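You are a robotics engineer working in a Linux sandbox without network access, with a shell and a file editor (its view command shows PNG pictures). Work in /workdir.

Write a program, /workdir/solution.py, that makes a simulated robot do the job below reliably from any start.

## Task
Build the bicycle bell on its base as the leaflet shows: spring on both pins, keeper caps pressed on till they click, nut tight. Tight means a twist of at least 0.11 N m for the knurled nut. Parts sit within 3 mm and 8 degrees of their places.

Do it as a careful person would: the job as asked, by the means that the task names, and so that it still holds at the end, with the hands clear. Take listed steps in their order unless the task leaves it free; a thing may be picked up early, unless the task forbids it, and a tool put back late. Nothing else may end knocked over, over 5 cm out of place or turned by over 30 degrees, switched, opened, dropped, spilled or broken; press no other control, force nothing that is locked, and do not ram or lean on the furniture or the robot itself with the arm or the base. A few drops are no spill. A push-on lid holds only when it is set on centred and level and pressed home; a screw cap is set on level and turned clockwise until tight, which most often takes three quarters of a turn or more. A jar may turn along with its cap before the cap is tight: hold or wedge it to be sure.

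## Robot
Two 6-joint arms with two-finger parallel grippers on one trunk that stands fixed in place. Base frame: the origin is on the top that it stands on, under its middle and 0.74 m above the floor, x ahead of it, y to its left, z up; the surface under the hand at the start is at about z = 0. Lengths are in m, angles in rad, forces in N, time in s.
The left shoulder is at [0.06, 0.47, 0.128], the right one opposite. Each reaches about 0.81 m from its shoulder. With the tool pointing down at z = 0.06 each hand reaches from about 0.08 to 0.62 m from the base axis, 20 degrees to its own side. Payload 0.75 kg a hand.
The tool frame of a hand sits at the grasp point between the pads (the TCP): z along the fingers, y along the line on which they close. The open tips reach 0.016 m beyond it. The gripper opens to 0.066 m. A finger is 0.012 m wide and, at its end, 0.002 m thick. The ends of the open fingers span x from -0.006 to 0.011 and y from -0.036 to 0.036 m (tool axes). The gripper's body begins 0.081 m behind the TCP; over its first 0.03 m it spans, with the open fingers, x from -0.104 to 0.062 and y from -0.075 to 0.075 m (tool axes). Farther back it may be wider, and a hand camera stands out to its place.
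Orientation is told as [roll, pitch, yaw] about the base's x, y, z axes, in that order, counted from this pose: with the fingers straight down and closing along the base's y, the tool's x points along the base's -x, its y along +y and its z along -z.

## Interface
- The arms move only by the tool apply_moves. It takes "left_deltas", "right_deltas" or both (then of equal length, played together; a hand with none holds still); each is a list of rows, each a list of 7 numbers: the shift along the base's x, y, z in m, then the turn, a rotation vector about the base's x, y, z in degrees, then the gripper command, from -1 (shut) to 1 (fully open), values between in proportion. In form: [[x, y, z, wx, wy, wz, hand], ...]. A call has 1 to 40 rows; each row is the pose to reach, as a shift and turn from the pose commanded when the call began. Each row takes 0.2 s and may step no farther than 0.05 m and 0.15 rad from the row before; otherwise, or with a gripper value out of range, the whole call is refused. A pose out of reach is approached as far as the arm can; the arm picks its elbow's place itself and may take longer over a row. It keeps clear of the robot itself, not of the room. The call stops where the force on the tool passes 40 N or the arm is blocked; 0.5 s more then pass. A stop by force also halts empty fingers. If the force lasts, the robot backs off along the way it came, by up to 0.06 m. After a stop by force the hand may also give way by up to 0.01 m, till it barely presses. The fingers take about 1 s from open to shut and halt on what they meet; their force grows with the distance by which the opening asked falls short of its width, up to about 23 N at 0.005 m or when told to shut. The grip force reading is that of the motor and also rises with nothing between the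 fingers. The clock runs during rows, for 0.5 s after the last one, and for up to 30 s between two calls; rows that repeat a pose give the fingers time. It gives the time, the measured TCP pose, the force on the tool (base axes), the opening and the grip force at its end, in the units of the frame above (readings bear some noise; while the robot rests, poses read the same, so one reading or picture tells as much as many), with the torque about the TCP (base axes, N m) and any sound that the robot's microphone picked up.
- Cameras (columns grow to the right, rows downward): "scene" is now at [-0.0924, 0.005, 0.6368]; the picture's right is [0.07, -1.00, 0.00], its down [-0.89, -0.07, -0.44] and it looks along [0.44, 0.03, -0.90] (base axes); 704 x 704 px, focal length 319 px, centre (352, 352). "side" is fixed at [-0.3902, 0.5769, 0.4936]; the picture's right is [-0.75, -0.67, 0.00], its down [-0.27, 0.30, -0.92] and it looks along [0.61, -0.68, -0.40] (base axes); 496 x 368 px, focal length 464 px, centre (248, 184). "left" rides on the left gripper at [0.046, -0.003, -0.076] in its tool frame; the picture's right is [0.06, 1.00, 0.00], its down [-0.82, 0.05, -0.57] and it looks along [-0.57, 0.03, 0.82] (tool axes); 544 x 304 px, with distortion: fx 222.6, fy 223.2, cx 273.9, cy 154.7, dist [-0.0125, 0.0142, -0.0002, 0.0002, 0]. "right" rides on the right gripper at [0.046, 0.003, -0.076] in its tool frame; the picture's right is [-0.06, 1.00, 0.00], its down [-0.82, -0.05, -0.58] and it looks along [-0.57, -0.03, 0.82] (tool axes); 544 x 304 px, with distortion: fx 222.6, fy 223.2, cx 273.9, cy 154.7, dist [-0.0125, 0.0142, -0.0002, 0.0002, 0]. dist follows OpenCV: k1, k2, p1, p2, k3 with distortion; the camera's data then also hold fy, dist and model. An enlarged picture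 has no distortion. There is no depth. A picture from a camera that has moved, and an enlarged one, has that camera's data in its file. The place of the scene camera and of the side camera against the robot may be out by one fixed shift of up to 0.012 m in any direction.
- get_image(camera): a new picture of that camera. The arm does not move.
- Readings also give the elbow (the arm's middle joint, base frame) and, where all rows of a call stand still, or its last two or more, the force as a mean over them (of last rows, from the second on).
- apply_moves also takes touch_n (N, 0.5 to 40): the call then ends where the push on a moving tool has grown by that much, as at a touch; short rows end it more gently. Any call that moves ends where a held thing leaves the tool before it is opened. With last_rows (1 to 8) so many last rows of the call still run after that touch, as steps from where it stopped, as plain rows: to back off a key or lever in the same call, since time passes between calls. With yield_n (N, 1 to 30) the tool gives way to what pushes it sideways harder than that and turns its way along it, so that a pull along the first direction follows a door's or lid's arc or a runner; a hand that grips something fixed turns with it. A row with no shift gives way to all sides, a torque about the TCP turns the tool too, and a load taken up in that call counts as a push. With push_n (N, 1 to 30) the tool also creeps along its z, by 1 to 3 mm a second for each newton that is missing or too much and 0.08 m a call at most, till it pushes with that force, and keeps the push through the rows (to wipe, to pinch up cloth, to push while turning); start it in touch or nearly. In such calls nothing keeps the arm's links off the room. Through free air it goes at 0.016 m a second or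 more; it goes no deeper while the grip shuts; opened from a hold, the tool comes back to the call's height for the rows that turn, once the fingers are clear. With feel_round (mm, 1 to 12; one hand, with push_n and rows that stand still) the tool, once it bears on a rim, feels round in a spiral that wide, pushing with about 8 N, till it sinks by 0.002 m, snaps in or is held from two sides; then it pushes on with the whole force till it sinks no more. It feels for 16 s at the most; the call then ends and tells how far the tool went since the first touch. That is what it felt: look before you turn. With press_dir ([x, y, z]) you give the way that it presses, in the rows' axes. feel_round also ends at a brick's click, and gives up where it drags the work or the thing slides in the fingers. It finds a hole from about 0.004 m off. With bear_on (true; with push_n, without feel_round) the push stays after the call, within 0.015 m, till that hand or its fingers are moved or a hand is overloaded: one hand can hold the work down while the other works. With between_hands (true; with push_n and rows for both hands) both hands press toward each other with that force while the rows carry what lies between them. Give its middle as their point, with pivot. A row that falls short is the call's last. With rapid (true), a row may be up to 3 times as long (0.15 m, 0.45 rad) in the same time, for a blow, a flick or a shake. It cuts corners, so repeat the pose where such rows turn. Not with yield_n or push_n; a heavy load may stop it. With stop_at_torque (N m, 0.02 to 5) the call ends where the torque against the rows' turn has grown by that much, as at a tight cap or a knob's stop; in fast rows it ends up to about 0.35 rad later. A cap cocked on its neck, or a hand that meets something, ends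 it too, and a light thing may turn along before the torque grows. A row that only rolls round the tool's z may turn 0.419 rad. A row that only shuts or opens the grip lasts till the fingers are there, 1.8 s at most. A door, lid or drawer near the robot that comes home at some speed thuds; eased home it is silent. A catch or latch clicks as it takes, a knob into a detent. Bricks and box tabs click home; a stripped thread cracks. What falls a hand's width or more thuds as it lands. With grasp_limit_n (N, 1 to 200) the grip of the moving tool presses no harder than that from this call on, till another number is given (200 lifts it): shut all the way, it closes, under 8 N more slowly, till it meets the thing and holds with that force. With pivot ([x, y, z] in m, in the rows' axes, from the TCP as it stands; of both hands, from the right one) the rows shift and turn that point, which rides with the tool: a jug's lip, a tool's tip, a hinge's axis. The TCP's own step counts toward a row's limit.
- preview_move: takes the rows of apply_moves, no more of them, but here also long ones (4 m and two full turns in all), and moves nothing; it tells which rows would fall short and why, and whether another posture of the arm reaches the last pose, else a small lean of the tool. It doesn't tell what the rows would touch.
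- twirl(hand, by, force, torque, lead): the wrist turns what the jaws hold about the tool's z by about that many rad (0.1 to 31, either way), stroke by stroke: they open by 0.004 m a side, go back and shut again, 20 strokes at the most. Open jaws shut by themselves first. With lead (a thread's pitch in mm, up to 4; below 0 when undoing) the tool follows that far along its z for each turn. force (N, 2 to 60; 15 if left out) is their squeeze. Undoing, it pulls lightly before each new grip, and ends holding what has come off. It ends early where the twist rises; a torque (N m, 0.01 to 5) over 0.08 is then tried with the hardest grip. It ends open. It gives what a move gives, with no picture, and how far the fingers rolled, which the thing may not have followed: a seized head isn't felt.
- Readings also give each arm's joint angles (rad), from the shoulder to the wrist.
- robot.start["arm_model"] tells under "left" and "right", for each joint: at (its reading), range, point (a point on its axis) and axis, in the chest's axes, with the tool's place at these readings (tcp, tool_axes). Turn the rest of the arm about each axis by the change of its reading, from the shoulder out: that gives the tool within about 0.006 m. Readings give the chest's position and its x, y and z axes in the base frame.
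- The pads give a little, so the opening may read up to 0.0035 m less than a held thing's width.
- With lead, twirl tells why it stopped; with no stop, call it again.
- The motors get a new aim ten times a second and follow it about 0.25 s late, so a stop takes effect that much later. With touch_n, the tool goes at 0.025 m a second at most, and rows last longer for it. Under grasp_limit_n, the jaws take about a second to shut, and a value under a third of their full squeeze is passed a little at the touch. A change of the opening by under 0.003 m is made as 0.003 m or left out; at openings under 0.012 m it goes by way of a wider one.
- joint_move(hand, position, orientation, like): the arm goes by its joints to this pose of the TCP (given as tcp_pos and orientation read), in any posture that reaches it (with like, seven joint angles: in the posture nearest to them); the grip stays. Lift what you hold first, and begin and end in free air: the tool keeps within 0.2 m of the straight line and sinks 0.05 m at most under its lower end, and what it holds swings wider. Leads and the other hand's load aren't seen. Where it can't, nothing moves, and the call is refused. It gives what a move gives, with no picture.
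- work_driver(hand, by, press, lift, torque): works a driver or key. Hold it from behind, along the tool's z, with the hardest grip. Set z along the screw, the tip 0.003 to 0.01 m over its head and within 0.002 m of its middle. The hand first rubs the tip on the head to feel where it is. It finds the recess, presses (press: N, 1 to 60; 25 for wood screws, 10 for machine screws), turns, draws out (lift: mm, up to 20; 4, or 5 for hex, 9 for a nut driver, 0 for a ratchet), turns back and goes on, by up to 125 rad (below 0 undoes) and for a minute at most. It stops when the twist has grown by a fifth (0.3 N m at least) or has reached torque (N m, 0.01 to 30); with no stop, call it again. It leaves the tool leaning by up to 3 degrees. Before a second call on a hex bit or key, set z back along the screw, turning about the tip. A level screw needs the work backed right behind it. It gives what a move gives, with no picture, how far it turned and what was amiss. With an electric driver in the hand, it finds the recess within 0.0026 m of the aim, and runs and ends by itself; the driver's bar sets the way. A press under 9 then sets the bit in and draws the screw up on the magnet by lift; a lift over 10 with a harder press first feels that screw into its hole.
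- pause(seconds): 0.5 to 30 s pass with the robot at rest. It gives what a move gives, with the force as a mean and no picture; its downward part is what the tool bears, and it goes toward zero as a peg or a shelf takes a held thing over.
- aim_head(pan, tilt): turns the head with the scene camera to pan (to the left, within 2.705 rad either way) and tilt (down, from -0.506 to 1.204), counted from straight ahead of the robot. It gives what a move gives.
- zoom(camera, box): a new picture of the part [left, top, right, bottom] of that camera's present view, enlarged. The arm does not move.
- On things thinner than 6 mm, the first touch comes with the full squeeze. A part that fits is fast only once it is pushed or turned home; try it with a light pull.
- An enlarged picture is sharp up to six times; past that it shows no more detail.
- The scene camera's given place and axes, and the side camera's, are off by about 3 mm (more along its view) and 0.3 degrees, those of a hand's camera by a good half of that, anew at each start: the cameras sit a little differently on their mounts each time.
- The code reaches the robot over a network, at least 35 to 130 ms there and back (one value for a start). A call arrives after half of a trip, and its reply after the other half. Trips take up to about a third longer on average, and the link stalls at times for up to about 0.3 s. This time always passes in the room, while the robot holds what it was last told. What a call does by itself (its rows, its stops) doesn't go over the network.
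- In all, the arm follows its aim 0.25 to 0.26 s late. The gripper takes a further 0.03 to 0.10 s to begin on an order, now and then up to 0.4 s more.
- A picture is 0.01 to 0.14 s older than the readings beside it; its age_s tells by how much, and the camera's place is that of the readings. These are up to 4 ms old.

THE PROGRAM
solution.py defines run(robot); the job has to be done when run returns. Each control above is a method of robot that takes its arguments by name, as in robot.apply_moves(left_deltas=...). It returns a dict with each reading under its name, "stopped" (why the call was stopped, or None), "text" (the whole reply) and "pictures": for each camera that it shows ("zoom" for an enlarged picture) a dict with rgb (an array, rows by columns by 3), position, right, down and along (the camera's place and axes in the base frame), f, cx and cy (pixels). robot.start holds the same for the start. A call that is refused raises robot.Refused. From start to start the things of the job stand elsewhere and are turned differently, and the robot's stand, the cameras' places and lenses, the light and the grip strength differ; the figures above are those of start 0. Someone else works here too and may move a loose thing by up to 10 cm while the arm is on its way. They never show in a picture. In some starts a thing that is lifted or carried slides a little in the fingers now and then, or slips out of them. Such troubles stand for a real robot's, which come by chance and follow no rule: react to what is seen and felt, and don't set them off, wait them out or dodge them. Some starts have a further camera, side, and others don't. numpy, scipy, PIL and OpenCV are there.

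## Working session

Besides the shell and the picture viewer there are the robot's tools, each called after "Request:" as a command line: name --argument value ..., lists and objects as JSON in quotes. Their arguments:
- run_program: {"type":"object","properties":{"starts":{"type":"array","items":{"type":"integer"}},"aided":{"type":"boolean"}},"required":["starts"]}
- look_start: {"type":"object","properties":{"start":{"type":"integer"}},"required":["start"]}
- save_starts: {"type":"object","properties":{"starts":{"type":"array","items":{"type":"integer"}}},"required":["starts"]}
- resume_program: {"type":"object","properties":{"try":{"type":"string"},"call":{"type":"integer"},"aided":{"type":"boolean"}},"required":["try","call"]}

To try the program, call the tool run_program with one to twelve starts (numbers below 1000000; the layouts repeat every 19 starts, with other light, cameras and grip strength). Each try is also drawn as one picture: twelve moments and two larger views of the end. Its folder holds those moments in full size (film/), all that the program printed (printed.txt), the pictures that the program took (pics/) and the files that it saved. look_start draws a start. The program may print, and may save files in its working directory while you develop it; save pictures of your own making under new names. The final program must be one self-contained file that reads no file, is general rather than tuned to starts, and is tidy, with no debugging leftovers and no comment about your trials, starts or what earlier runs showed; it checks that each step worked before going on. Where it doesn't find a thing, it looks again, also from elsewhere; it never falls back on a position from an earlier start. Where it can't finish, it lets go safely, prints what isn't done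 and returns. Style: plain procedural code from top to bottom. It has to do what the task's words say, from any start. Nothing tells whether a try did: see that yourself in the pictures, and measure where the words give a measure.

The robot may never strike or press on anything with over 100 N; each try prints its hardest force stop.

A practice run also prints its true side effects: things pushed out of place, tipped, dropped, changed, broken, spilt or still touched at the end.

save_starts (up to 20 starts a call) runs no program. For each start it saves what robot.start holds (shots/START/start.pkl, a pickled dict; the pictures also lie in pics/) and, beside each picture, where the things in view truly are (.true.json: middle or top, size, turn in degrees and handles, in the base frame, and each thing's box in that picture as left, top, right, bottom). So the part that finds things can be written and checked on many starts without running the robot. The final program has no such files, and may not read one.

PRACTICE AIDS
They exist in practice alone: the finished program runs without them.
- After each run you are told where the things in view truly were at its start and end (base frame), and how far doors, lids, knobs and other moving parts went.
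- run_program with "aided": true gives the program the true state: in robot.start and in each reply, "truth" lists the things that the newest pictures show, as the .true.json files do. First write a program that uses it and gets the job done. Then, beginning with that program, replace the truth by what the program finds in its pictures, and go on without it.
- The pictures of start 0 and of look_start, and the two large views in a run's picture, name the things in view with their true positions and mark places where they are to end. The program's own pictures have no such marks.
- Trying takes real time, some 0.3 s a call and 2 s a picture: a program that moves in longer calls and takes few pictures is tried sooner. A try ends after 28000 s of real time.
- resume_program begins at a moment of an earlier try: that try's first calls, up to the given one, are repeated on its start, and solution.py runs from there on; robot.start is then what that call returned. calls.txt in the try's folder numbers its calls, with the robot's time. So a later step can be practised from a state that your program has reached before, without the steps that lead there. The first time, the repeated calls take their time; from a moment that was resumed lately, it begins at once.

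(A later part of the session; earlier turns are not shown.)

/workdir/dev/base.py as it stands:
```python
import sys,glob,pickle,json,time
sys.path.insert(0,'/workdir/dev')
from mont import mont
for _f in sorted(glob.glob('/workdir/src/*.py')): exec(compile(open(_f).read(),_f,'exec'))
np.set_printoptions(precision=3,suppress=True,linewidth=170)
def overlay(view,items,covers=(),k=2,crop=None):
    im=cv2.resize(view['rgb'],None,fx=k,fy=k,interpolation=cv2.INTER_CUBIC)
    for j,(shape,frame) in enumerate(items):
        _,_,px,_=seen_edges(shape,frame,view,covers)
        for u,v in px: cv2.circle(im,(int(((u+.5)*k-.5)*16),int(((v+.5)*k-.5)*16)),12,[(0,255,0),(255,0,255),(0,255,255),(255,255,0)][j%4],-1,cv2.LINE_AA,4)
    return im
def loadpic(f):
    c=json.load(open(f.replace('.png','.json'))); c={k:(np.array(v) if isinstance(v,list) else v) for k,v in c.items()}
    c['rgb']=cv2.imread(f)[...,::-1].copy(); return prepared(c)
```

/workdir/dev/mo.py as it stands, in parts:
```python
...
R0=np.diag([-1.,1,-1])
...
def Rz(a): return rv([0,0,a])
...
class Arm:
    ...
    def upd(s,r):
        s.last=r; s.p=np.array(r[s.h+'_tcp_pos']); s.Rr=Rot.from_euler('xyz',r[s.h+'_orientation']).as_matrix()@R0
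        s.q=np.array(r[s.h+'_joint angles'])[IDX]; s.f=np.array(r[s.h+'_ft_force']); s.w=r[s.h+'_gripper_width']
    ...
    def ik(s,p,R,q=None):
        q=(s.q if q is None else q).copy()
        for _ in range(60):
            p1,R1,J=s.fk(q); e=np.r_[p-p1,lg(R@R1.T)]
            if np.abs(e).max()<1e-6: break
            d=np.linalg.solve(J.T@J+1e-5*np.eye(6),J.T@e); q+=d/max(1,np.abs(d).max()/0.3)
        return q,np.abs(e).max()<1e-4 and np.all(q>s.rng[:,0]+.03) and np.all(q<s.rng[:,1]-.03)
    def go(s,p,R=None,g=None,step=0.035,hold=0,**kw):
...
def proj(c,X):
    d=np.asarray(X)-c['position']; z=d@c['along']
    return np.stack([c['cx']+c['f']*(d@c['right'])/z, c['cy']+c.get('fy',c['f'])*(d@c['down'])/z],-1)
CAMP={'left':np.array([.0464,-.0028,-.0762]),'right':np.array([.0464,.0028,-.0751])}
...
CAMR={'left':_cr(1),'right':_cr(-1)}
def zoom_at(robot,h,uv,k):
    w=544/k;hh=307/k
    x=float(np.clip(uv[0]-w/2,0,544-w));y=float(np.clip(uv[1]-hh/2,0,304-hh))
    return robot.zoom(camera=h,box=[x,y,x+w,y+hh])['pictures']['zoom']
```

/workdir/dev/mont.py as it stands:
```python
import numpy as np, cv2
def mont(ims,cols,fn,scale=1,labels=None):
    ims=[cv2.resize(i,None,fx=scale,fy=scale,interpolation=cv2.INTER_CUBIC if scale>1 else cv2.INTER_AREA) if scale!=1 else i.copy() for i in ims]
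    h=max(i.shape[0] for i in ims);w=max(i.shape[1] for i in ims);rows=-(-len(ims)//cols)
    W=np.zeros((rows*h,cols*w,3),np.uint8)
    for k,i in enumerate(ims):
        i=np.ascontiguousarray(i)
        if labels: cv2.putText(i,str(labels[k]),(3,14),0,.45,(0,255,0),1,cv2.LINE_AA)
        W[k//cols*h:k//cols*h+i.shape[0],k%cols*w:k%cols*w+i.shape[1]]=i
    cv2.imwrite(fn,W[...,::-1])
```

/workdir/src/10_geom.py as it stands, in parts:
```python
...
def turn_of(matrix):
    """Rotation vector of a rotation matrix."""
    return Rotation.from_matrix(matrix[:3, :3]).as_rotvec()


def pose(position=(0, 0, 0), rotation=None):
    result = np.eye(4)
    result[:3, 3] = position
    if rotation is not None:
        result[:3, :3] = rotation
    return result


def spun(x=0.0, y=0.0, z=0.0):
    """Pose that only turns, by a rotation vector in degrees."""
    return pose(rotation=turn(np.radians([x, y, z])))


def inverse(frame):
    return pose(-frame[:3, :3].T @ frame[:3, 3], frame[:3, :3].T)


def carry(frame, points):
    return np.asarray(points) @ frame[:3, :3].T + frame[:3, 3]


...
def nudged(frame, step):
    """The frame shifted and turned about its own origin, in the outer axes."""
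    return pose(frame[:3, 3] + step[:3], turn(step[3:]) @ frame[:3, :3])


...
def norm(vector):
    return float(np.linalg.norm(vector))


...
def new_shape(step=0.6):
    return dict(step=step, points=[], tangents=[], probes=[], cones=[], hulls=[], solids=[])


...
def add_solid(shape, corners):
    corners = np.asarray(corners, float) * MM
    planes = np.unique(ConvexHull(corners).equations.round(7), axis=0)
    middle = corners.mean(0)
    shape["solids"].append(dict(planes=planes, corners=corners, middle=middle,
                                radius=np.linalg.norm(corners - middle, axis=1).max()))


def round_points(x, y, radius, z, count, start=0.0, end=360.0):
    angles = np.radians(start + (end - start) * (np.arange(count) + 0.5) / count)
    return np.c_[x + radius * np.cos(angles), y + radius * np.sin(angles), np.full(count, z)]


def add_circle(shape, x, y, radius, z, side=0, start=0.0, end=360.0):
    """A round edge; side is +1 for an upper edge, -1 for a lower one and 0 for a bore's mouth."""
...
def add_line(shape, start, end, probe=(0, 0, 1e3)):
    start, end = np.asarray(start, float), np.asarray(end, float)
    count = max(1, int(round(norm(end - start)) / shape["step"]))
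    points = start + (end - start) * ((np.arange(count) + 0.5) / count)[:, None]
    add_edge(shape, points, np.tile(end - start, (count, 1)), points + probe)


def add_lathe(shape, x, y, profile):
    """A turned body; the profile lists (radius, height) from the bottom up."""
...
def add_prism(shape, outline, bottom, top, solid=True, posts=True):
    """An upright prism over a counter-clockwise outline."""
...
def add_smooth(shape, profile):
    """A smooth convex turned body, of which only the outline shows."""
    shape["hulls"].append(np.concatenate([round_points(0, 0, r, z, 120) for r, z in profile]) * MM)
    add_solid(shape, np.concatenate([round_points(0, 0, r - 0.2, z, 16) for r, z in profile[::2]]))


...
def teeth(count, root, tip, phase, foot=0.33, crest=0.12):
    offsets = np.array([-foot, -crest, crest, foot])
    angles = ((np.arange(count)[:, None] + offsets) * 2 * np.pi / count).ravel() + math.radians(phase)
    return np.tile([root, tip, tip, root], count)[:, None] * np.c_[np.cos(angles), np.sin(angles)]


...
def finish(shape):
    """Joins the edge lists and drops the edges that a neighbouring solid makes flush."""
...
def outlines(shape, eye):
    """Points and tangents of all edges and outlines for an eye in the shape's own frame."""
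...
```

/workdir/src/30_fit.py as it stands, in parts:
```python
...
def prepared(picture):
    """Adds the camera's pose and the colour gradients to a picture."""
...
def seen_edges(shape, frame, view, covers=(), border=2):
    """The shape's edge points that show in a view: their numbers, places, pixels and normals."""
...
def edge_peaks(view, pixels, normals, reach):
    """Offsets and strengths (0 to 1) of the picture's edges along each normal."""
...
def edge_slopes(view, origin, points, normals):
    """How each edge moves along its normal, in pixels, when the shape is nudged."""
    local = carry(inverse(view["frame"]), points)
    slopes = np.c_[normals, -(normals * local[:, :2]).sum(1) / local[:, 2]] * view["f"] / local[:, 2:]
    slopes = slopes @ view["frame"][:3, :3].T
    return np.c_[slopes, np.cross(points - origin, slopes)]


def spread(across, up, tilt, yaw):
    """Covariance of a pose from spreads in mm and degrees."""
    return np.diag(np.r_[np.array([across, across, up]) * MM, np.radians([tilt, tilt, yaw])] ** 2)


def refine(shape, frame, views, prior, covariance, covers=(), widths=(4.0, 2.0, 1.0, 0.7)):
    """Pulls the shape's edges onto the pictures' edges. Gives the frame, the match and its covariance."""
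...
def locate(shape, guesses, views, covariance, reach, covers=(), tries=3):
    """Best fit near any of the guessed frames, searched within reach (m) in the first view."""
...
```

```bash
cd /workdir; cat > dev/pm.py <<'EOF'
# parametric models + bundle adjustment
exec(open('/workdir/dev/base.py').read())
def pin(s,x,y,r,z0,z1,rt,ch): add_lathe(s,x,y,[(r,z0),(r,z1-ch),(rt,z1)])
def m_base(p):
    s=new_shape(0.9)
    add_lathe(s,0,0,[(p['ro'],p['zb']),(p['ro'],0)])
    a0,a1=p['a0'],p['a1']+360
    add_circle(s,0,0,p['ro'],p['h'],1,a0,a1); add_circle(s,0,0,p['ri'],p['h'],0,a0,a1); add_circle(s,0,0,p['ri'],0,0,a0,a1)
    an=np.radians(np.linspace(a0,a1,20))
    for a,b in zip(an[:-1],an[1:]): add_solid(s,[[r*np.cos(t),r*np.sin(t),z] for r in (p['ri']+.1,p['ro']) for t in (a,b) for z in (-.5,p['h'])])
    for t in (an[0],an[-1]):
        c=np.array([np.cos(t),np.sin(t)])
        add_line(s,[*c*p['ri'],p['h']],[*c*p['ro'],p['h']]); add_line(s,[*c*p['ri'],0],[*c*p['ri'],p['h']]); add_line(s,[*c*p['ro'],0],[*c*p['ro'],p['h']])
    add_lathe(s,0,0,[(p['pr'],0),(p['pr'],p['ps']-p['pc']),(p['pr2'],p['ps'])])
    pin(s,0,0,p['tr'],p['ps'],p['pt'],p['tr2'],p['tc'])
    pin(s,p['lx'],p['ly'],p['r'],0,p['lh'],p['rt'],p['ch']); pin(s,p['gx'],p['gy'],p['r'],0,p['gh'],p['rt'],p['ch'])
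    add_lathe(s,p['sx'],p['sy'],[(p['cr'],0),(p['cr'],p['chh'])]); pin(s,p['sx'],p['sy'],p['sr'],p['chh'],p['sh'],p['srt'],p['ch'])
    return finish(s)
P_base=dict(ro=37.5,ri=36,zb=-2,h=4,a0=232,a1=183,pr=4.2,ps=33,pc=1,pr2=3.2,tr=2.5,pt=52,tr2=1.5,tc=1.2,lx=-22,ly=-2,lh=9,gx=0,gy=20,gh=9,r=1.7,rt=.9,ch=1.5,sx=16.8,sy=-19.7,cr=3.4,chh=3,sr=1.3,sh=9,srt=.7)
def m_lever(p):
    s=new_shape(0.6); t=p['t']; z0=p['z0']
    add_lathe(s,0,0,[(p['hr'],0),(p['hr'],p['hh'])]); add_circle(s,0,0,p['br'],p['hh'])
    add_prism(s,bar(p['aa'],0,p['al'],p['aw']),z0,z0+t,posts=False); c=bar(p['aa'],0,p['al'],0)[1]; add_lathe(s,*c,[(p['aw'],z0),(p['aw'],z0+t)])
    add_prism(s,bar(p['sa'],0,p['sl'],p['sw']),z0,z0+t,posts=False); c=bar(p['sa'],0,p['sl'],0)[1]; add_lathe(s,*c,[(p['sw'],z0),(p['sw'],z0+t)])
    pin(s,*c,p['pr'],z0+t,p['ph'],p['prt'],1.5)
    add_prism(s,bar(p['ga'],3,p['gl'],p['gw0'],p['gw1']),z0,z0+t,posts=False)
    add_prism(s,bar(p['aa'],p['p0'],p['p1'],p['pw']),p['pz0'],p['pz1'])
    return finish(s)
P_lever=dict(hr=5,hh=9,br=2,z0=0.3,t=3,aa=232,al=36,aw=3.2,sa=298,sl=16.5,sw=3.2,pr=1.2,ph=9,prt=.7,ga=53,gl=23,gw0=1.2,gw1=5.5,p0=31,p1=50,pw=2.5,pz0=0,pz1=17)
def m_rotor(p):
    s=new_shape(0.6)
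    add_lathe(s,0,0,[(p['hr'],p['g']),(p['hr'],p['h'])]); add_circle(s,0,0,p['br'],p['h']); add_solid(s,np.r_[round_points(0,0,6.5,0,12),round_points(0,0,6.5,p['g'],12)])
    add_prism(s,bar(0,-p['x'],p['x'],p['w']),p['z0'],p['z1'],posts=False)
    for x in (-p['x'],p['x']):
        add_lathe(s,x,0,[(p['dr'],p['z0']),(p['dr'],p['z1'])]); add_lathe(s,x,0,[(p['sr'],p['z1']),(p['sr'],p['sz'])]); pin(s,x,0,p['pr'],p['sz'],p['pz'],p['prt'],p['ch'])
    return finish(s)
P_rotor=dict(hr=6.2,br=4.4,h=26,g=9,x=21,w=3.7,z0=10,z1=13,dr=7.2,sr=2.6,sz=17,pr=1.7,pz=23,prt=.9,ch=1.5)
def m_spring(p):
    s=new_shape(0.4)
    for x in (-p['x'],p['x']):
        add_lathe(s,x,0,[(p['ro'],-p['t']),(p['ro'],p['t'])]); add_circle(s,x,0,p['ri'],p['t'])
    add_solid(s,np.r_[round_points(0,0,3,-11,12),round_points(0,0,3,11,12)][:,[2,0,1]])
    return finish(s)
P_spring=dict(x=16.3,ro=3.4,ri=2.2,t=.5)
def m_gear(p):
    s=new_shape(0.5)
    add_prism(s,teeth(22,p['r0'],p['r1'],0,p['f'],p['c']),p['z0'],8.5,solid=False,posts=False); add_circle(s,0,0,p['br'],8.5)
    add_solid(s,np.r_[round_points(0,0,p['r0']+.5,p['z0']+.3,22),round_points(0,0,p['r0']+.5,8.5,22)])
    return finish(s)
P_gear=dict(r0=10.6,r1=12.2,f=.36,c=.12,z0=4.5,br=2)
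def m_ring(p):
    s=new_shape(0.5); add_lathe(s,0,0,[(9,0),(9,p['z']),(p['r'],3)]); add_circle(s,0,0,p['br'],3); return finish(s)
P_ring=dict(z=2.6,r=8.6,br=3.5)
def m_cap(p):
    s=new_shape(0.4); add_lathe(s,0,0,[(6,0),(6,p['z']),(p['r'],p['h'])]); return finish(s)
P_cap=dict(z=7,r=5,h=8)
def bundle(fn,P,views,frames,fixed=(),widths=(4,3,2,1.5,1,1,.8,.8),sig=1.0,cov=None):
    P=dict(P); P0=dict(P); keys=[k for k in P if k not in fixed]; frames=[f.copy() for f in frames]; pri=[f.copy() for f in frames]; n=len(keys)
    K=np.linalg.inv(spread(8,8,3,10) if cov is None else cov)
    for w in widths:
        S=fn(P); S2=[]
        for k in keys:
            for e in (1e-3,-1e-3):
                s=fn({**P,k:P[k]+e})
                if len(s['points'])==len(S['points']): break
            S2.append((s,e))
        N=n+6*len(views); rows=[]
        for j,(v,F) in enumerate(zip(views,frames)):
            idx,pts,px,nr=seen_edges(S,F,v); eye=carry(inverse(F),v['frame'][:3,3])
            sl=edge_slopes(v,F[:3,3],pts,nr); J=np.zeros((len(idx),N)); J[:,n+6*j:n+6*j+6]=sl
            p0=outlines(S,eye)[0]
            for c,(s,e) in enumerate(S2):
                p1=outlines(s,eye)[0]
                if len(p1)==len(p0): J[:,c]=(((p1-p0)[idx]@F[:3,:3].T)*sl[:,:3]).sum(1)/e
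            rows.append((J,*edge_peaks(v,px,nr,int(2.5*w+1.5))))
        J,off,st=(np.concatenate(a) for a in zip(*rows)); x=np.zeros(N)
        H0=np.zeros((N,N)); H0[:n,:n]=np.diag([1/(sig*(3 if abs(P0[k])>50 else 1))**2 for k in keys]); x0=np.r_[[P[k]-P0[k] for k in keys],*[gap(a,b) for a,b in zip(pri,frames)]]
        for j in range(len(views)): H0[n+6*j:n+6*j+6,n+6*j:n+6*j+6]=K
        for _ in range(8):
            pl=st*np.exp(-.5*((off-(J@x)[:,None])/w)**2); t=pl.sum(1); aim=(pl*off).sum(1)/(t+1e-9); W=t/(t+.3)/w**2
            H=J.T@(W[:,None]*J)+H0; x=np.linalg.solve(H,J.T@(W*aim)-H0@x0)
        for c,k in enumerate(keys): P[k]=float(P[k]+x[c])
        frames=[nudged(F,x[n+6*j:n+6*j+6]) for j,F in enumerate(frames)]
    sd=np.sqrt(np.diag(np.linalg.inv(H)))
    print('match',pl.max(1).mean().round(3),' '.join(f'{k}={P[k]:.2f}({sd[c]:.2f})' for c,k in enumerate(keys)))
    return P,frames
EOF
cat > /tmp/t.py <<'EOF'
exec(open('/workdir/dev/pm.py').read())
V=pickle.load(open('/workdir/runs/004_start15/views.pkl','rb'))
out={}
ims=[]
for name,fn,P,X,yaws,fixed in [('base',m_base,P_base,[.3178,.0877,.080],[-94,-90,-86],['ro','gx']),('thumb lever',m_lever,P_lever,[.3895,.343,.0255],[-94,-90,-86],['hr','aa']),
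   ('bell rotor',m_rotor,P_rotor,[.198,.298,0],[67],['x','h']),('return spring',m_spring,P_spring,[.388,.255,.025],[-90],['ro']),('step gear',m_gear,P_gear,[.294,.36,.023],[-90,-86,-82,-94],['r1']),
   ('striker ring',m_ring,P_ring,[.137,-.14,.023],[0],[]),('keeper cap',m_cap,P_cap,[.177,-.237,.02],[0],[])]:
    views=[prepared(v['pic']) for v in V if v['name']==name and v['k']>2]
    S=fn(P); fr=[]
    for v in views:
        F,m,_=locate(S,[pose(np.array(X)+s*.004*v['along'])@spun(z=y) for y in yaws for s in (-1,0,1)],[v],spread(5,3,3,5),.012); fr.append(F)
    print(name)
    P,fr=bundle(fn,P,views,fr,fixed); P,fr=bundle(fn,P,views,fr,fixed,widths=(2,1.5,1,.8,.8)); S=fn(P); out[name]=(P,fr)
    for v,F in zip(views,fr): print('   ',(F[:3,3]*1000).round(1),np.degrees(turn_of(F@spun(z=-yaws[0]))).round(1),round(refine(S,F,[v],F,spread(5,5,3,5),widths=(.7,))[1],2),end=';')
    print()
    for j in ((1,6) if name=='base' else (4,) if name=='thumb lever' else (1,)): ims.append(overlay(views[j],[(S,fr[j])],k=1.4))
pickle.dump(out,open('/workdir/dev/b1.pkl','wb'))
mont(ims,2,'/workdir/pics/a.png')
EOF
time python3 /tmp/t.py
```

```text
base
match 0.686 ri=35.96(0.01) zb=-0.20(0.08) h=3.98(0.02) a0=230.80(0.15) a1=183.80(0.18) pr=4.54(0.01) ps=33.91(0.16) pc=-0.19(0.16) pr2=3.20(1.00) tr=1.78(0.01) pt=52.81(0.08) tr2=1.75(0.02) tc=-0.03(0.07) lx=-23.78(0.02) ly=-1.89(0.05) lh=9.95(0.51) gy=20.26(0.03) gh=10.05(0.51) r=1.50(0.01) rt=0.90(1.00) ch=0.38(0.50) sx=16.78(0.04) sy=-20.63(0.04) cr=3.66(0.01) chh=2.69(0.06) sr=1.47(0.02) sh=8.12(0.51) srt=0.70(1.00)
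match 0.686 ri=35.96(0.01) zb=-0.18(0.07) h=3.98(0.02) a0=230.78(0.15) a1=183.82(0.18) pr=4.54(0.01) ps=33.92(0.14) pc=-0.19(0.14) pr2=3.20(1.00) tr=1.78(0.01) pt=52.77(0.07) tr2=1.71(0.02) tc=-0.07(0.07) lx=-23.78(0.02) ly=-1.89(0.05) lh=9.99(0.51) gy=20.26(0.03) gh=10.04(0.51) r=1.50(0.01) rt=0.90(1.00) ch=0.37(0.50) sx=16.79(0.04) sy=-20.63(0.04) cr=3.66(0.01) chh=2.68(0.06) sr=1.47(0.02) sh=8.10(0.51) srt=0.70(1.00)
    [319.8  88.1  75.6] [-1.1  0.8  5.2] 0.65;    [318.7  85.9  75.9] [-0.7  0.8  5.3] 0.67;    [316.4  85.6  75.8] [-0.6  0.8  5.1] 0.66;    [315.2  86.9  76. ] [-1.   0.4  5.1] 0.67;    [320.1  87.   78.1] [-0.8  0.5  5.7] 0.67;    [318.2  86.8  73.2] [-1.2  1.4  4.9] 0.69;    [318.8  90.   74.7] [-0.5  0.9  5.2] 0.68;    [317.6  85.5  79. ] [-1.1  0.4  5.5] 0.71;
thumb lever
match 0.676 hh=7.12(0.05) br=1.83(0.01) z0=0.09(0.04) t=2.15(0.02) al=36.59(0.23) aw=3.21(0.01) sa=299.22(0.07) sl=14.22(0.02) sw=3.21(0.01) pr=1.29(0.01) ph=7.17(0.06) prt=0.64(0.02) ga=58.12(0.06) gl=22.64(0.06) gw0=0.77(0.02) gw1=5.65(0.02) p0=27.00(0.05) p1=50.00(1.00) pw=2.07(0.01) pz0=1.19(0.13) pz1=12.88(0.07)
match 0.676 hh=7.06(0.05) br=1.83(0.01) z0=0.06(0.04) t=2.14(0.02) al=37.59(0.12) aw=3.20(0.01) sa=299.19(0.07) sl=14.20(0.02) sw=3.20(0.01) pr=1.29(0.01) ph=7.13(0.06) prt=0.64(0.02) ga=58.11(0.05) gl=22.58(0.06) gw0=0.77(0.02) gw1=5.64(0.02) p0=26.94(0.05) p1=50.00(3.00) pw=2.07(0.01) pz0=1.19(1.00) pz1=12.81(0.07)
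    [381.1 344.2  45.2] [-1.2 -0.5 -0. ] 0.69;    [384.  349.3  45.1] [-1.6 -0.2  0.1] 0.7;    [390.  349.8  45.4] [-1.1 -0.6  0.2] 0.61;    [379.4 359.1  40.8] [-0.9 -0.6  0.8] 0.62;    [392.  360.3  40.6] [-0.3 -0.1 -0.1] 0.65;    [387.8 342.   44.5] [-1.4 -0.1 -0. ] 0.79;
bell rotor
match 0.71 hr=7.02(0.01) br=4.79(0.01) g=9.01(0.05) w=3.97(0.01) z0=10.59(0.03) z1=13.43(0.03) dr=7.53(0.01) sr=2.72(0.01) sz=17.47(0.03) pr=2.02(0.01) pz=23.01(0.03) prt=1.01(0.01) ch=1.63(0.06)
match 0.71 hr=7.02(0.01) br=4.79(0.01) g=9.01(0.05) w=3.97(0.01) z0=10.59(0.03) z1=13.43(0.03) dr=7.53(0.01) sr=2.72(0.01) sz=17.47(0.03) pr=2.02(0.01) pz=23.01(0.03) prt=1.01(0.01) ch=1.63(0.06)
    [196.9 296.5   0.3] [-0.9  0.4  0.4] 0.73;    [196.4 295.    0.3] [-0.8  0.4  0.5] 0.69;    [194.7 294.5   0.2] [-0.7  0.4  0.4] 0.69;    [197.9 297.1   2. ] [-0.7  0.3  0.5] 0.63;    [200.  296.2   2.4] [-0.6 -0.4  1. ] 0.66;    [195.9 294.4  -1.2] [-1.   0.5  0.5] 0.73;
return spring
match 0.67 x=17.14(0.03) ri=3.40(0.01) t=0.00(0.01)
match 0.67 x=17.13(0.03) ri=3.40(0.01) t=-0.00(0.01)
    [390.2 253.   21.2] [ 1.  12.8  1.1] 0.46;    [388.6 250.4  21. ] [-0.4 18.4  0.6] 0.48;    [385.6 249.3  21. ] [-1.4 -0.7  0.2] 0.78;    [391.9 254.4  26.6] [ 0.6 -5.1  1.6] 0.64;    [390.  248.5  25.1] [-1.1 -0.6  0.7] 0.89;    [387.7 251.6  18.5] [-1.1  3.1 -0.2] 0.67;
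step gear
match 0.709 r0=10.63(0.97) f=0.49(0.26) c=0.13(0.00) z0=4.30(0.02) br=2.05(0.01)
match 0.71 r0=10.63(0.97) f=0.48(0.26) c=0.13(0.00) z0=4.30(0.02) br=2.05(0.01)
    [291.2 358.3  31.7] [-1.1  0.2  8. ] 0.74;    [292.2 359.6  31.7] [-1.   0.1  7.9] 0.75;    [293.5 359.4  31.5] [-0.9  0.   7.9] 0.73;    [291.9 365.7  31. ] [-0.6 -0.4  8.5] 0.69;    [297.3 365.   30.9] [-0.8 -0.6  8.4] 0.67;    [292.8 357.1  30.2] [5.2 0.4 7.9] 0.63;
striker ring
match 0.715 z=3.01(0.02) r=8.99(0.01) br=3.61(0.01)
match 0.716 z=3.01(0.02) r=8.98(0.01) br=3.61(0.01)
    [ 137.8 -137.7   18.3] [ 1.1 -2.5 -0. ] 0.56;    [ 137.1 -135.6   19.9] [-0.5 -1.  -0.2] 0.69;    [ 137.  -138.2   16.3] [-2.2 -3.8 -1. ] 0.85;
keeper cap
match 0.818 z=7.03(0.05) r=5.01(0.01) h=8.08(0.05)
match 0.82 z=7.03(0.05) r=5.01(0.01) h=8.08(0.05)
    [ 177.7 -235.3   18.2] [ 0.3 -0.6  0. ] 0.74;    [ 177.5 -235.1   19.3] [-0.3 -1.5  0. ] 0.82;    [ 177.2 -235.4   17.3] [0.9 0.7 0. ] 0.9;
real	0m22.486s
user	0m24.592s
sys	0m0.383s
```

View /workdir/pics/a.png

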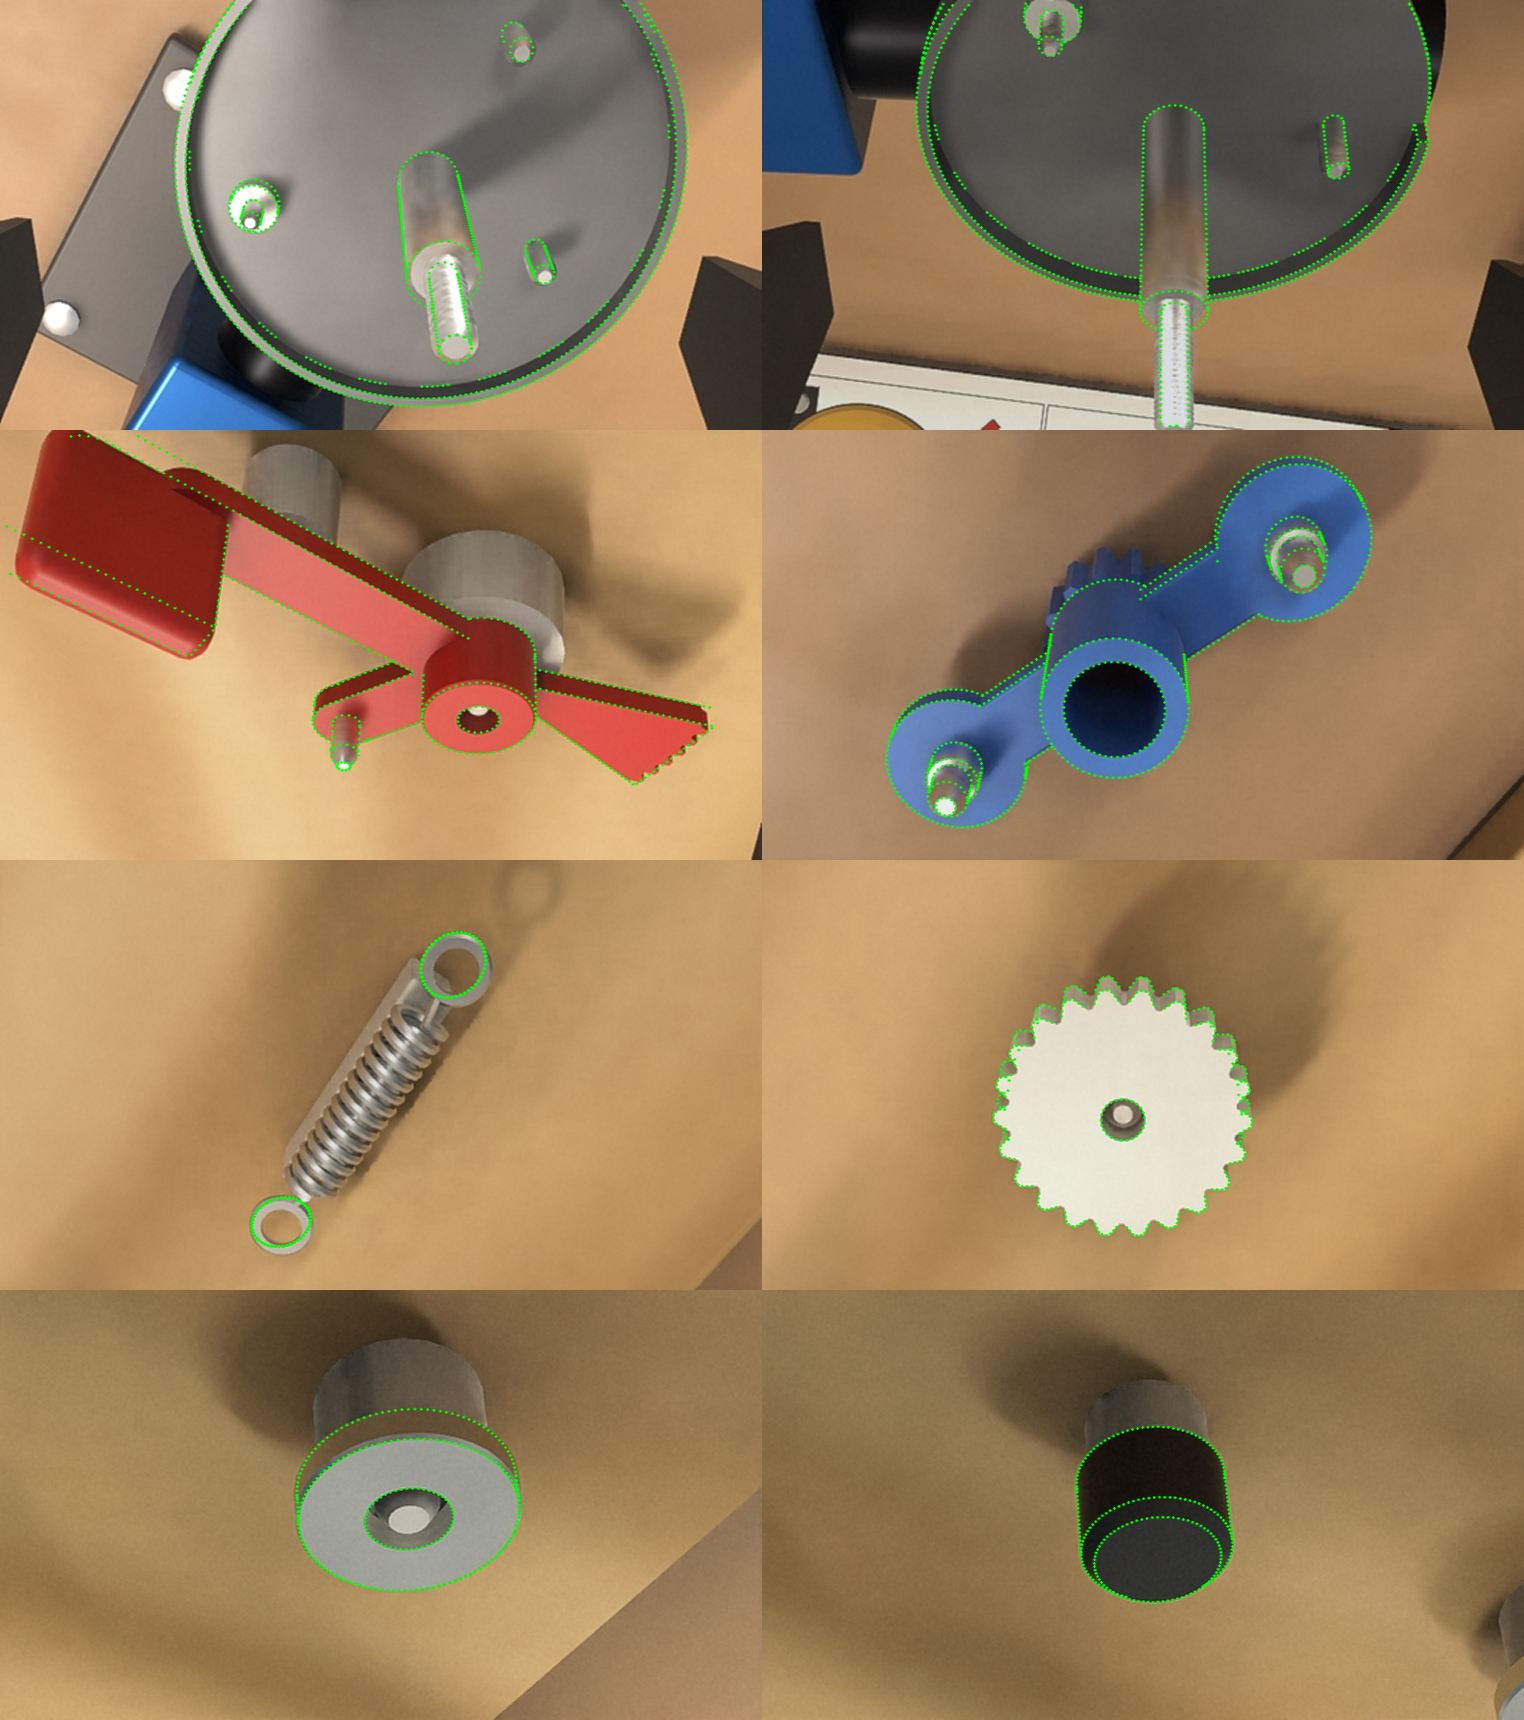

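```bash
cd /workdir; cat >> dev/pm.py <<'EOF'
P_base=dict(ro=37,ri=35.5,zb=-2,h=4,a0=230.8,a1=183.8,pr=4.5,ps=33.5,pc=.6,pr2=3.9,tr=2.9,pt=52,tr2=1.75,tc=1.5,lx=-23.46,ly=-1.86,lh=8.5,gx=0,gy=20,gh=8.5,r=1.9,rt=1,ch=1.6,sx=16.56,sy=-20.35,cr=3.6,chh=2.6,sr=1.5,sh=8.5,srt=.75)
P_lever=dict(hr=6,hh=8.5,br=2.2,z0=0.0,t=2.5,aa=228,al=37,aw=3.8,sa=295.2,sl=17,sw=3.8,pr=1.5,ph=8.5,prt=.75,ga=54.1,gl=27,gw0=.9,gw1=6.8,p0=32.3,p1=52,pw=2.5,pz0=0,pz1=16)
P_spring=dict(x=16.5,ro=3.5,ri=2.3,t=.5)
P_gear=dict(r0=11,r1=12.7,f=.36,c=.12,z0=4.2,br=2.1)
P_ring=dict(z=2.6,r=8.6,br=3.45)
def m_nut(p):
    s=new_shape(0.5); add_circle(s,0,0,p['r'],p['z']); add_lathe(s,0,0,[(p['r'],0),(p['r'],p['z'])])
    add_smooth(s,[(p['r1']*np.cos(a),p['z']+(p['h']-p['z'])*np.sin(a)) for a in np.radians([0,15,30,45,60,75,88])]); return finish(s)
P_nut=dict(r=7.8,z=10,r1=7.2,h=14)
def m_dome(p):
    s=new_shape(0.8); add_lathe(s,0,0,[(p['r'],p['z0']),(p['r'],p['z1']),(p['r1'],35)]); add_circle(s,0,0,p['br'],35)
    add_smooth(s,[(p['R'],0)]+[(p['R']*np.cos(a),p['zs']+(p['H']-p['zs'])*np.sin(a)) for a in np.radians([0,10,20,30,40,50,60,74])]); return finish(s)
P_dome=dict(r=11,z0=25,z1=34,r1=10,br=3.2,R=40,zs=3,H=26)
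def m_stand(p):
    s=m_base(P_base); s=dict(s,points=[s['points']],tangents=[s['tangents']],probes=[s['points']+1],step=1.5)
    box=lambda x0,x1,y0,y1:[[x0,y0],[x1,y0],[x1,y1],[x0,y1]]
    add_prism(s,box(p['x0'],p['x1'],-p['w'],p['w']),p['z1'],p['z2'])
    add_prism(s,box(p['cx']-p['a'],p['cx']+p['a'],-p['b'],p['b']),p['z0'],p['z1'])
    for i in (-1,1):
        for j in (-1,1): add_circle(s,p['cx']+i*p['sa'],j*p['sb'],p['sr'],p['z1']+.3)
    add_solid(s,np.r_[round_points(p['tz'],0,11,-38,12),round_points(p['tz'],0,11,80,12)][:,[2,1,0]])
    return finish(s)
P_stand=dict(x0=52,x1=75,w=16,z0=-78,z1=-72,z2=2,cx=63.5,a=38,b=44,sa=32,sb=37,sr=4.2,tz=-14)
EOF
cat > /tmp/t.py <<'EOF'
exec(open('/workdir/dev/pm.py').read())
V=pickle.load(open('/workdir/runs/004_start15/views.pkl','rb'))
out=pickle.load(open('/workdir/dev/b1.pkl','rb'))
ims=[]
for name,fn,P,X,yaws,fixed in [('base',m_base,P_base,[.3178,.0877,.078],[-89],['ro','gx']),('thumb lever',m_lever,P_lever,[.3895,.343,.0235],[-90],['hr','aa']),
   ('return spring',m_spring,P_spring,[.388,.255,.025],[-90],['x']),('step gear',m_gear,P_gear,[.294,.36,.023],[-86],['r1']),
   ('striker ring',m_ring,P_ring,[.137,-.14,.023],[0],[]),('knurled nut',m_nut,P_nut,[.345,-.034,0],[0],['r']),('bell dome',m_dome,P_dome,[.284,-.313,0],[0],['R'])]:
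    views=[prepared(v['pic']) for v in V if v['name']==name and (v['k']>2 or 'dome' in name or 'lever' in name)]
    S=fn(P); fr=[]
    for v in views:
        F,m,_=locate(S,[pose(np.array(X)+s*.003*v['along'])@spun(z=y) for y in yaws for s in (-1,0,1)],[v],spread(5,3,1,2),.012); fr.append(F)
    print(name)
    P,fr=bundle(fn,P,views,fr,fixed,widths=(2.5,2,1.5,1,1,.8,.8),sig=.15 if name in('base','return spring','step gear','striker ring') else .7,cov=spread(8,8,1,5)); S=fn(P); out[name]=(P,fr)
    print('   mean',np.mean([F[:3,3]*1000 for F in fr],0).round(1),np.mean([np.degrees(turn_of(F@spun(z=-yaws[0]))) for F in fr],0).round(1))
    j={'base':4,'thumb lever':4,'bell dome':2}.get(name,1)
    if name not in('step gear','striker ring'): ims.append(overlay(views[j],[(S,fr[j])],k=1))
views=[prepared(v['pic']) for v in V if v['name']=='base' and v['k']==2]
P,fr=bundle(m_stand,P_stand,views,out['base'][1],['tz'],widths=(8,6,4,3,2,1.5,1,1),sig=2,cov=spread(.1,.1,.1,.1))
ims.append(overlay(views[0],[(m_stand(P),fr[0])],k=1))
pickle.dump(out,open('/workdir/dev/b2.pkl','wb'))
mont(ims,2,'/workdir/pics/a.png')
EOF
time python3 /tmp/t.py
```

```text
base
match 0.72 ri=35.50(0.15) zb=-0.61(0.07) h=3.91(0.02) a0=230.80(0.45) a1=184.81(0.14) pr=4.50(0.01) ps=33.05(0.05) pc=0.79(0.06) pr2=4.02(0.01) tr=2.51(0.01) pt=51.82(0.07) tr2=1.49(0.02) tc=1.12(0.06) lx=-22.99(0.02) ly=-1.96(0.03) lh=9.26(0.06) gy=20.49(0.03) gh=9.21(0.08) r=2.03(0.01) rt=1.02(0.02) ch=1.39(0.07) sx=16.94(0.03) sy=-20.02(0.02) cr=3.60(0.01) chh=2.70(0.05) sr=1.49(0.02) sh=8.40(0.06) srt=0.72(0.02)
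   mean [317.9  87.3  77.9] [-0.8  0.7 -0.9]
thumb lever
match 0.666 hh=8.36(0.04) br=2.19(0.01) z0=0.04(0.03) t=2.53(0.02) al=35.18(0.06) aw=3.85(0.01) sa=295.16(0.05) sl=17.05(0.02) sw=3.85(0.01) pr=1.53(0.01) ph=8.41(0.09) prt=0.77(0.02) ga=54.13(0.04) gl=26.77(0.05) gw0=0.79(0.02) gw1=6.67(0.02) p0=31.66(0.04) p1=48.61(0.06) pw=2.37(0.01) pz0=1.17(0.05) pz1=15.93(0.05)
   mean [389.8 342.3  23.4] [-1.1 -0.3  0.3]
return spring
match 0.722 ro=3.27(0.01) ri=2.24(0.01) t=0.02(0.01)
   mean [388.5 252.8  26.5] [-1.  -1.1  0.4]
step gear
match 0.71 r0=11.03(0.15) f=0.49(0.04) c=0.13(0.00) z0=4.13(0.02) br=2.14(0.01)
   mean [293.8 359.1  27.1] [-0.6 -0.5  4.1]
striker ring
match 0.711 z=2.41(0.02) r=8.87(0.01) br=3.57(0.01)
   mean [ 136.9 -137.6   19.4] [ 0.3 -0.1 -0.1]
knurled nut
match 0.5 z=8.70(0.05) r1=7.16(0.01) h=13.40(0.07)
   mean [343.5 -34.    1.9] [ 0.9 -1.1 -1.1]
bell dome
match 0.694 r=12.02(0.02) z0=25.00(0.70) z1=33.96(0.04) r1=11.02(0.02) br=2.77(0.02) zs=2.94(0.19) H=30.66(0.16)
   mean [ 284.8 -312.    -1.9] [ 0.2 -0.6 -0.6]
match 0.635 x0=50.48(0.05) x1=73.32(0.07) w=17.40(0.02) z0=-72.33(0.39) z1=-70.77(0.19) z2=-5.01(0.08) cx=61.55(0.09) a=39.08(0.07) b=43.82(0.04) sa=32.08(0.09) sb=36.82(0.07) sr=4.30(0.05)
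real	0m20.320s
user	0m21.208s
sys	0m0.384s
```

View /workdir/pics/a.png

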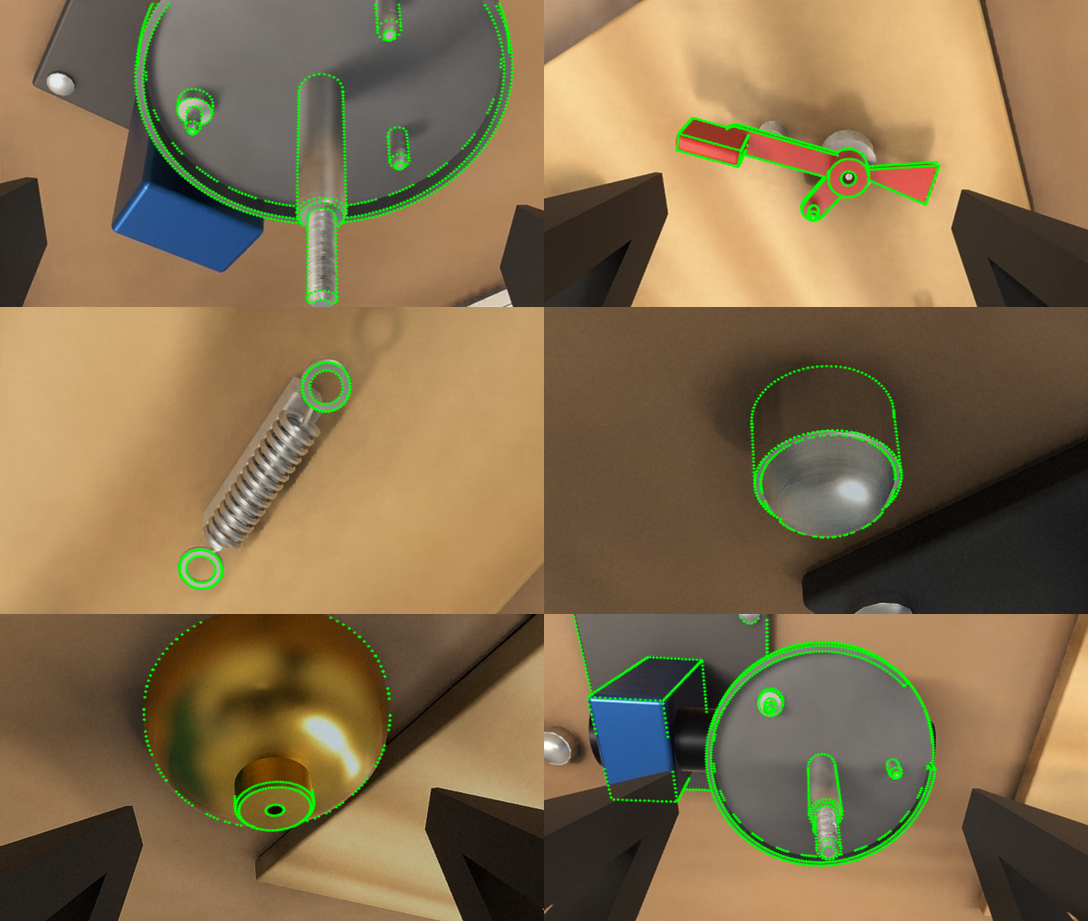

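```bash
cd /workdir
cat > solution.py <<'EOF'
import sys; sys.path.insert(0,'/workdir/dev')
from mo import *
def run(robot):
    A={h:Arm(robot,h) for h in ('left','right')}; a=A['left']
    out=[]
    def rec(name,pic): out.append(dict(name=name,p=a.p,R=a.Rr,q=a.q,P=a.P,Rc=a.R,w=a.w,f=a.f,pic=pic,t=a.last['clock']))
    A['right'].go([.3,-.35,.27])
    a.go([.29,.27,.1],Rz(-.5)@R0)
    for g in (1,.3,-.3,-.6,-.8,-1):
        a.go(a.P,g=g,hold=4); rec('own',zoom_at(robot,'left',(274,118),3)); rec('own1',zoom_at(robot,'left',(274,150),1))
    a.go([.29,.27,.25],g=-.3)
    sc=robot.start['pictures']['scene']
    X=np.array([.27,.06,.27]); v=X-sc['position']; v/=np.linalg.norm(v)
    z=np.array([0,-1.,0]); z-=v*(z@v); z/=np.linalg.norm(z)
    for x in (-v,np.cross(v,z)):
        R=np.array([x,np.cross(z,x),z]).T
        print(a.ik(X,R)); a.go(X,R,hold=4)
        u=proj(sc,a.p-z*.02); rec('scene',robot.zoom(camera='scene',box=[u[0]-59,u[1]-59,u[0]+59,u[1]+59])['pictures']['zoom'])
    R=Rz(np.radians(-50))@R0
    a.go([.3,.2,.27],R,g=1); B=np.array([.318,.087,.078])
    a.go(B+[0,0,.1]); P=B+[0,0,.035]+R@[.02,0,0]
    a.go(P,hold=3)
    def step(d,hold=1):
        a.go(a.P+np.array(d)*.001,hold=hold); rec('servo',zoom_at(robot,'left',(274,95),2.2))
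    step([0,0,0])
    for ax in range(3):
        for s in [2]*4+[-2]*8+[2]*4: step(np.eye(3)[ax]*s*(1 if ax<2 else .75))
    for d in ([0,0,10],[0,0,10],[0,0,10],[0,0,-10],[0,0,-10],[0,0,-10]): step(d)
    for k in range(4): a.upd(robot.pause(seconds=3)); rec('servo',zoom_at(robot,'left',(274,95),2.2))
    pickle.dump(out,open('views.pkl','wb'))
EOF
```

```text
(no output)
```

Request:
run_program --starts '[15]'

```text
start 15: the program crashed; ended at 6 s after 5 calls; force stops 0; side effects: none; picture: runs/005_start15/film.png
truly, at the start (base frame, m): thumb lever middle [0.382, 0.352, 0.032], turned -90.0 degrees; return spring middle [0.388, 0.255, 0.025], turned -90.0 degrees; step gear middle [0.294, 0.36, 0.027], turned -90.0 degrees; bell rotor middle [0.198, 0.298, 0.013], turned 67.0 degrees; striker ring middle [0.137, -0.14, 0.025], turned -68.0 degrees; striker ring middle [0.158, -0.191, 0.025], turned -68.0 degrees; bell dome middle [0.284, -0.313, 0.018], turned 30.0 degrees; keeper cap middle [0.177, -0.237, 0.024], turned -68.0 degrees; keeper cap middle [0.194, -0.279, 0.024], turned -68.0 degrees; knurled nut middle [0.345, -0.034, 0.007], turned 125.0 degrees; dome board middle [0.215, -0.184, 0.013], turned -68.0 degrees; gear board middle [0.344, 0.305, 0.016], turned -90.0 degrees; leaflet middle [0.61, 0.091, 0.133], turned -100.0 degrees
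truly, at the end (base frame, m): thumb lever middle [0.382, 0.352, 0.032], turned -90.0 degrees; return spring middle [0.388, 0.255, 0.025], turned -90.0 degrees; step gear middle [0.294, 0.36, 0.027], turned -90.0 degrees; bell rotor middle [0.198, 0.298, 0.013], turned 67.0 degrees; striker ring middle [0.137, -0.14, 0.025], turned -68.0 degrees; striker ring middle [0.158, -0.191, 0.025], turned -68.0 degrees; bell dome middle [0.284, -0.313, 0.018], turned 30.0 degrees; keeper cap middle [0.177, -0.237, 0.024], turned -68.0 degrees; keeper cap middle [0.194, -0.279, 0.024], turned -68.0 degrees; knurled nut middle [0.345, -0.034, 0.007], turned 125.0 degrees; gear board middle [0.344, 0.305, 0.016], turned -90.0 degrees; dome board middle [0.215, -0.184, 0.013], turned -68.0 degrees; leaflet middle [0.61, 0.091, 0.133], turned -100.0 degrees
Traceback (most recent call last):
  File "solution.py", line 10, in run
    a.go(a.P,g=g,hold=4); rec('own',zoom_at(robot,'left',(274,118),3)); rec('own1',zoom_at(robot,'left',(274,150),1))
                                                                                   ~~~~~~~^^^^^^^^^^^^^^^^^^^^^^^^^^
  File "/workdir/dev/mo.py", line 57, in zoom_at
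    return robot.zoom(camera=h,box=[x,y,x+w,y+hh])['pictures']['zoom']
           ~~~~~~~~~~^^^^^^^^^^^^^^^^^^^^^^^^^^^^^
Refused: -3.0 is not a number from 0 to 304
```

```bash
cd /workdir; cat > /tmp/t.py <<'EOF'
exec(open('/workdir/dev/pm.py').read())
from mo import CAMP,CAMR
V=pickle.load(open('/workdir/runs/005_start15/views.pkl','rb'))
S=[v for v in V if v['name']=='own']; print([v['w'] for v in S])
mont([(255*(v['pic']['rgb']/255.)**.55).astype(np.uint8) for v in [S[0],S[2],S[4],S[5]]]+[v['pic']['rgb'][160:560,80:624] for v in V if v['name']=='scene'],2,'/workdir/pics/a.png')
P=pickle.load(open('/workdir/dev/b2.pkl','rb'))['base'][0]; B=m_base(P); F=pose([.318,.087,.078])@spun(z=-90); F0=None
for v in V:
    if v['name']!='servo': continue
    w=prepared(v['pic']); F,m,_=locate(B,[F],[w],spread(5,3,2,2),.005,tries=1)
    M=pose(CAMP['left'],CAMR['left']); Tr=w['frame']@inverse(M)
    if F0 is None: F0=F; p0=Tr[:3,3]; P0=v['P']
    Tt=F0@inverse(F)@Tr
    print(round(v['t'],1),'cmd',((v['P']-P0)*1e3).round(1),'read',((Tr[:3,3]-p0)*1e3).round(1),'true-read',(gap(Tr,Tt)[:3]*1e3).round(2),np.degrees(gap(Tr,Tt)[3:]).round(2),round(m,2))
EOF
python3 /tmp/t.py
```

```text
Traceback (most recent call last):
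  File "/tmp/t.py", line 3, in <module>
    V=pickle.load(open('/workdir/runs/005_start15/views.pkl','rb'))
                  ~~~~^^^^^^^^^^^^^^^^^^^^^^^^^^^^^^^^^^^^^^^^^^^^
FileNotFoundError: [Errno 2] No such file or directory: '/workdir/runs/005_start15/views.pkl'
```

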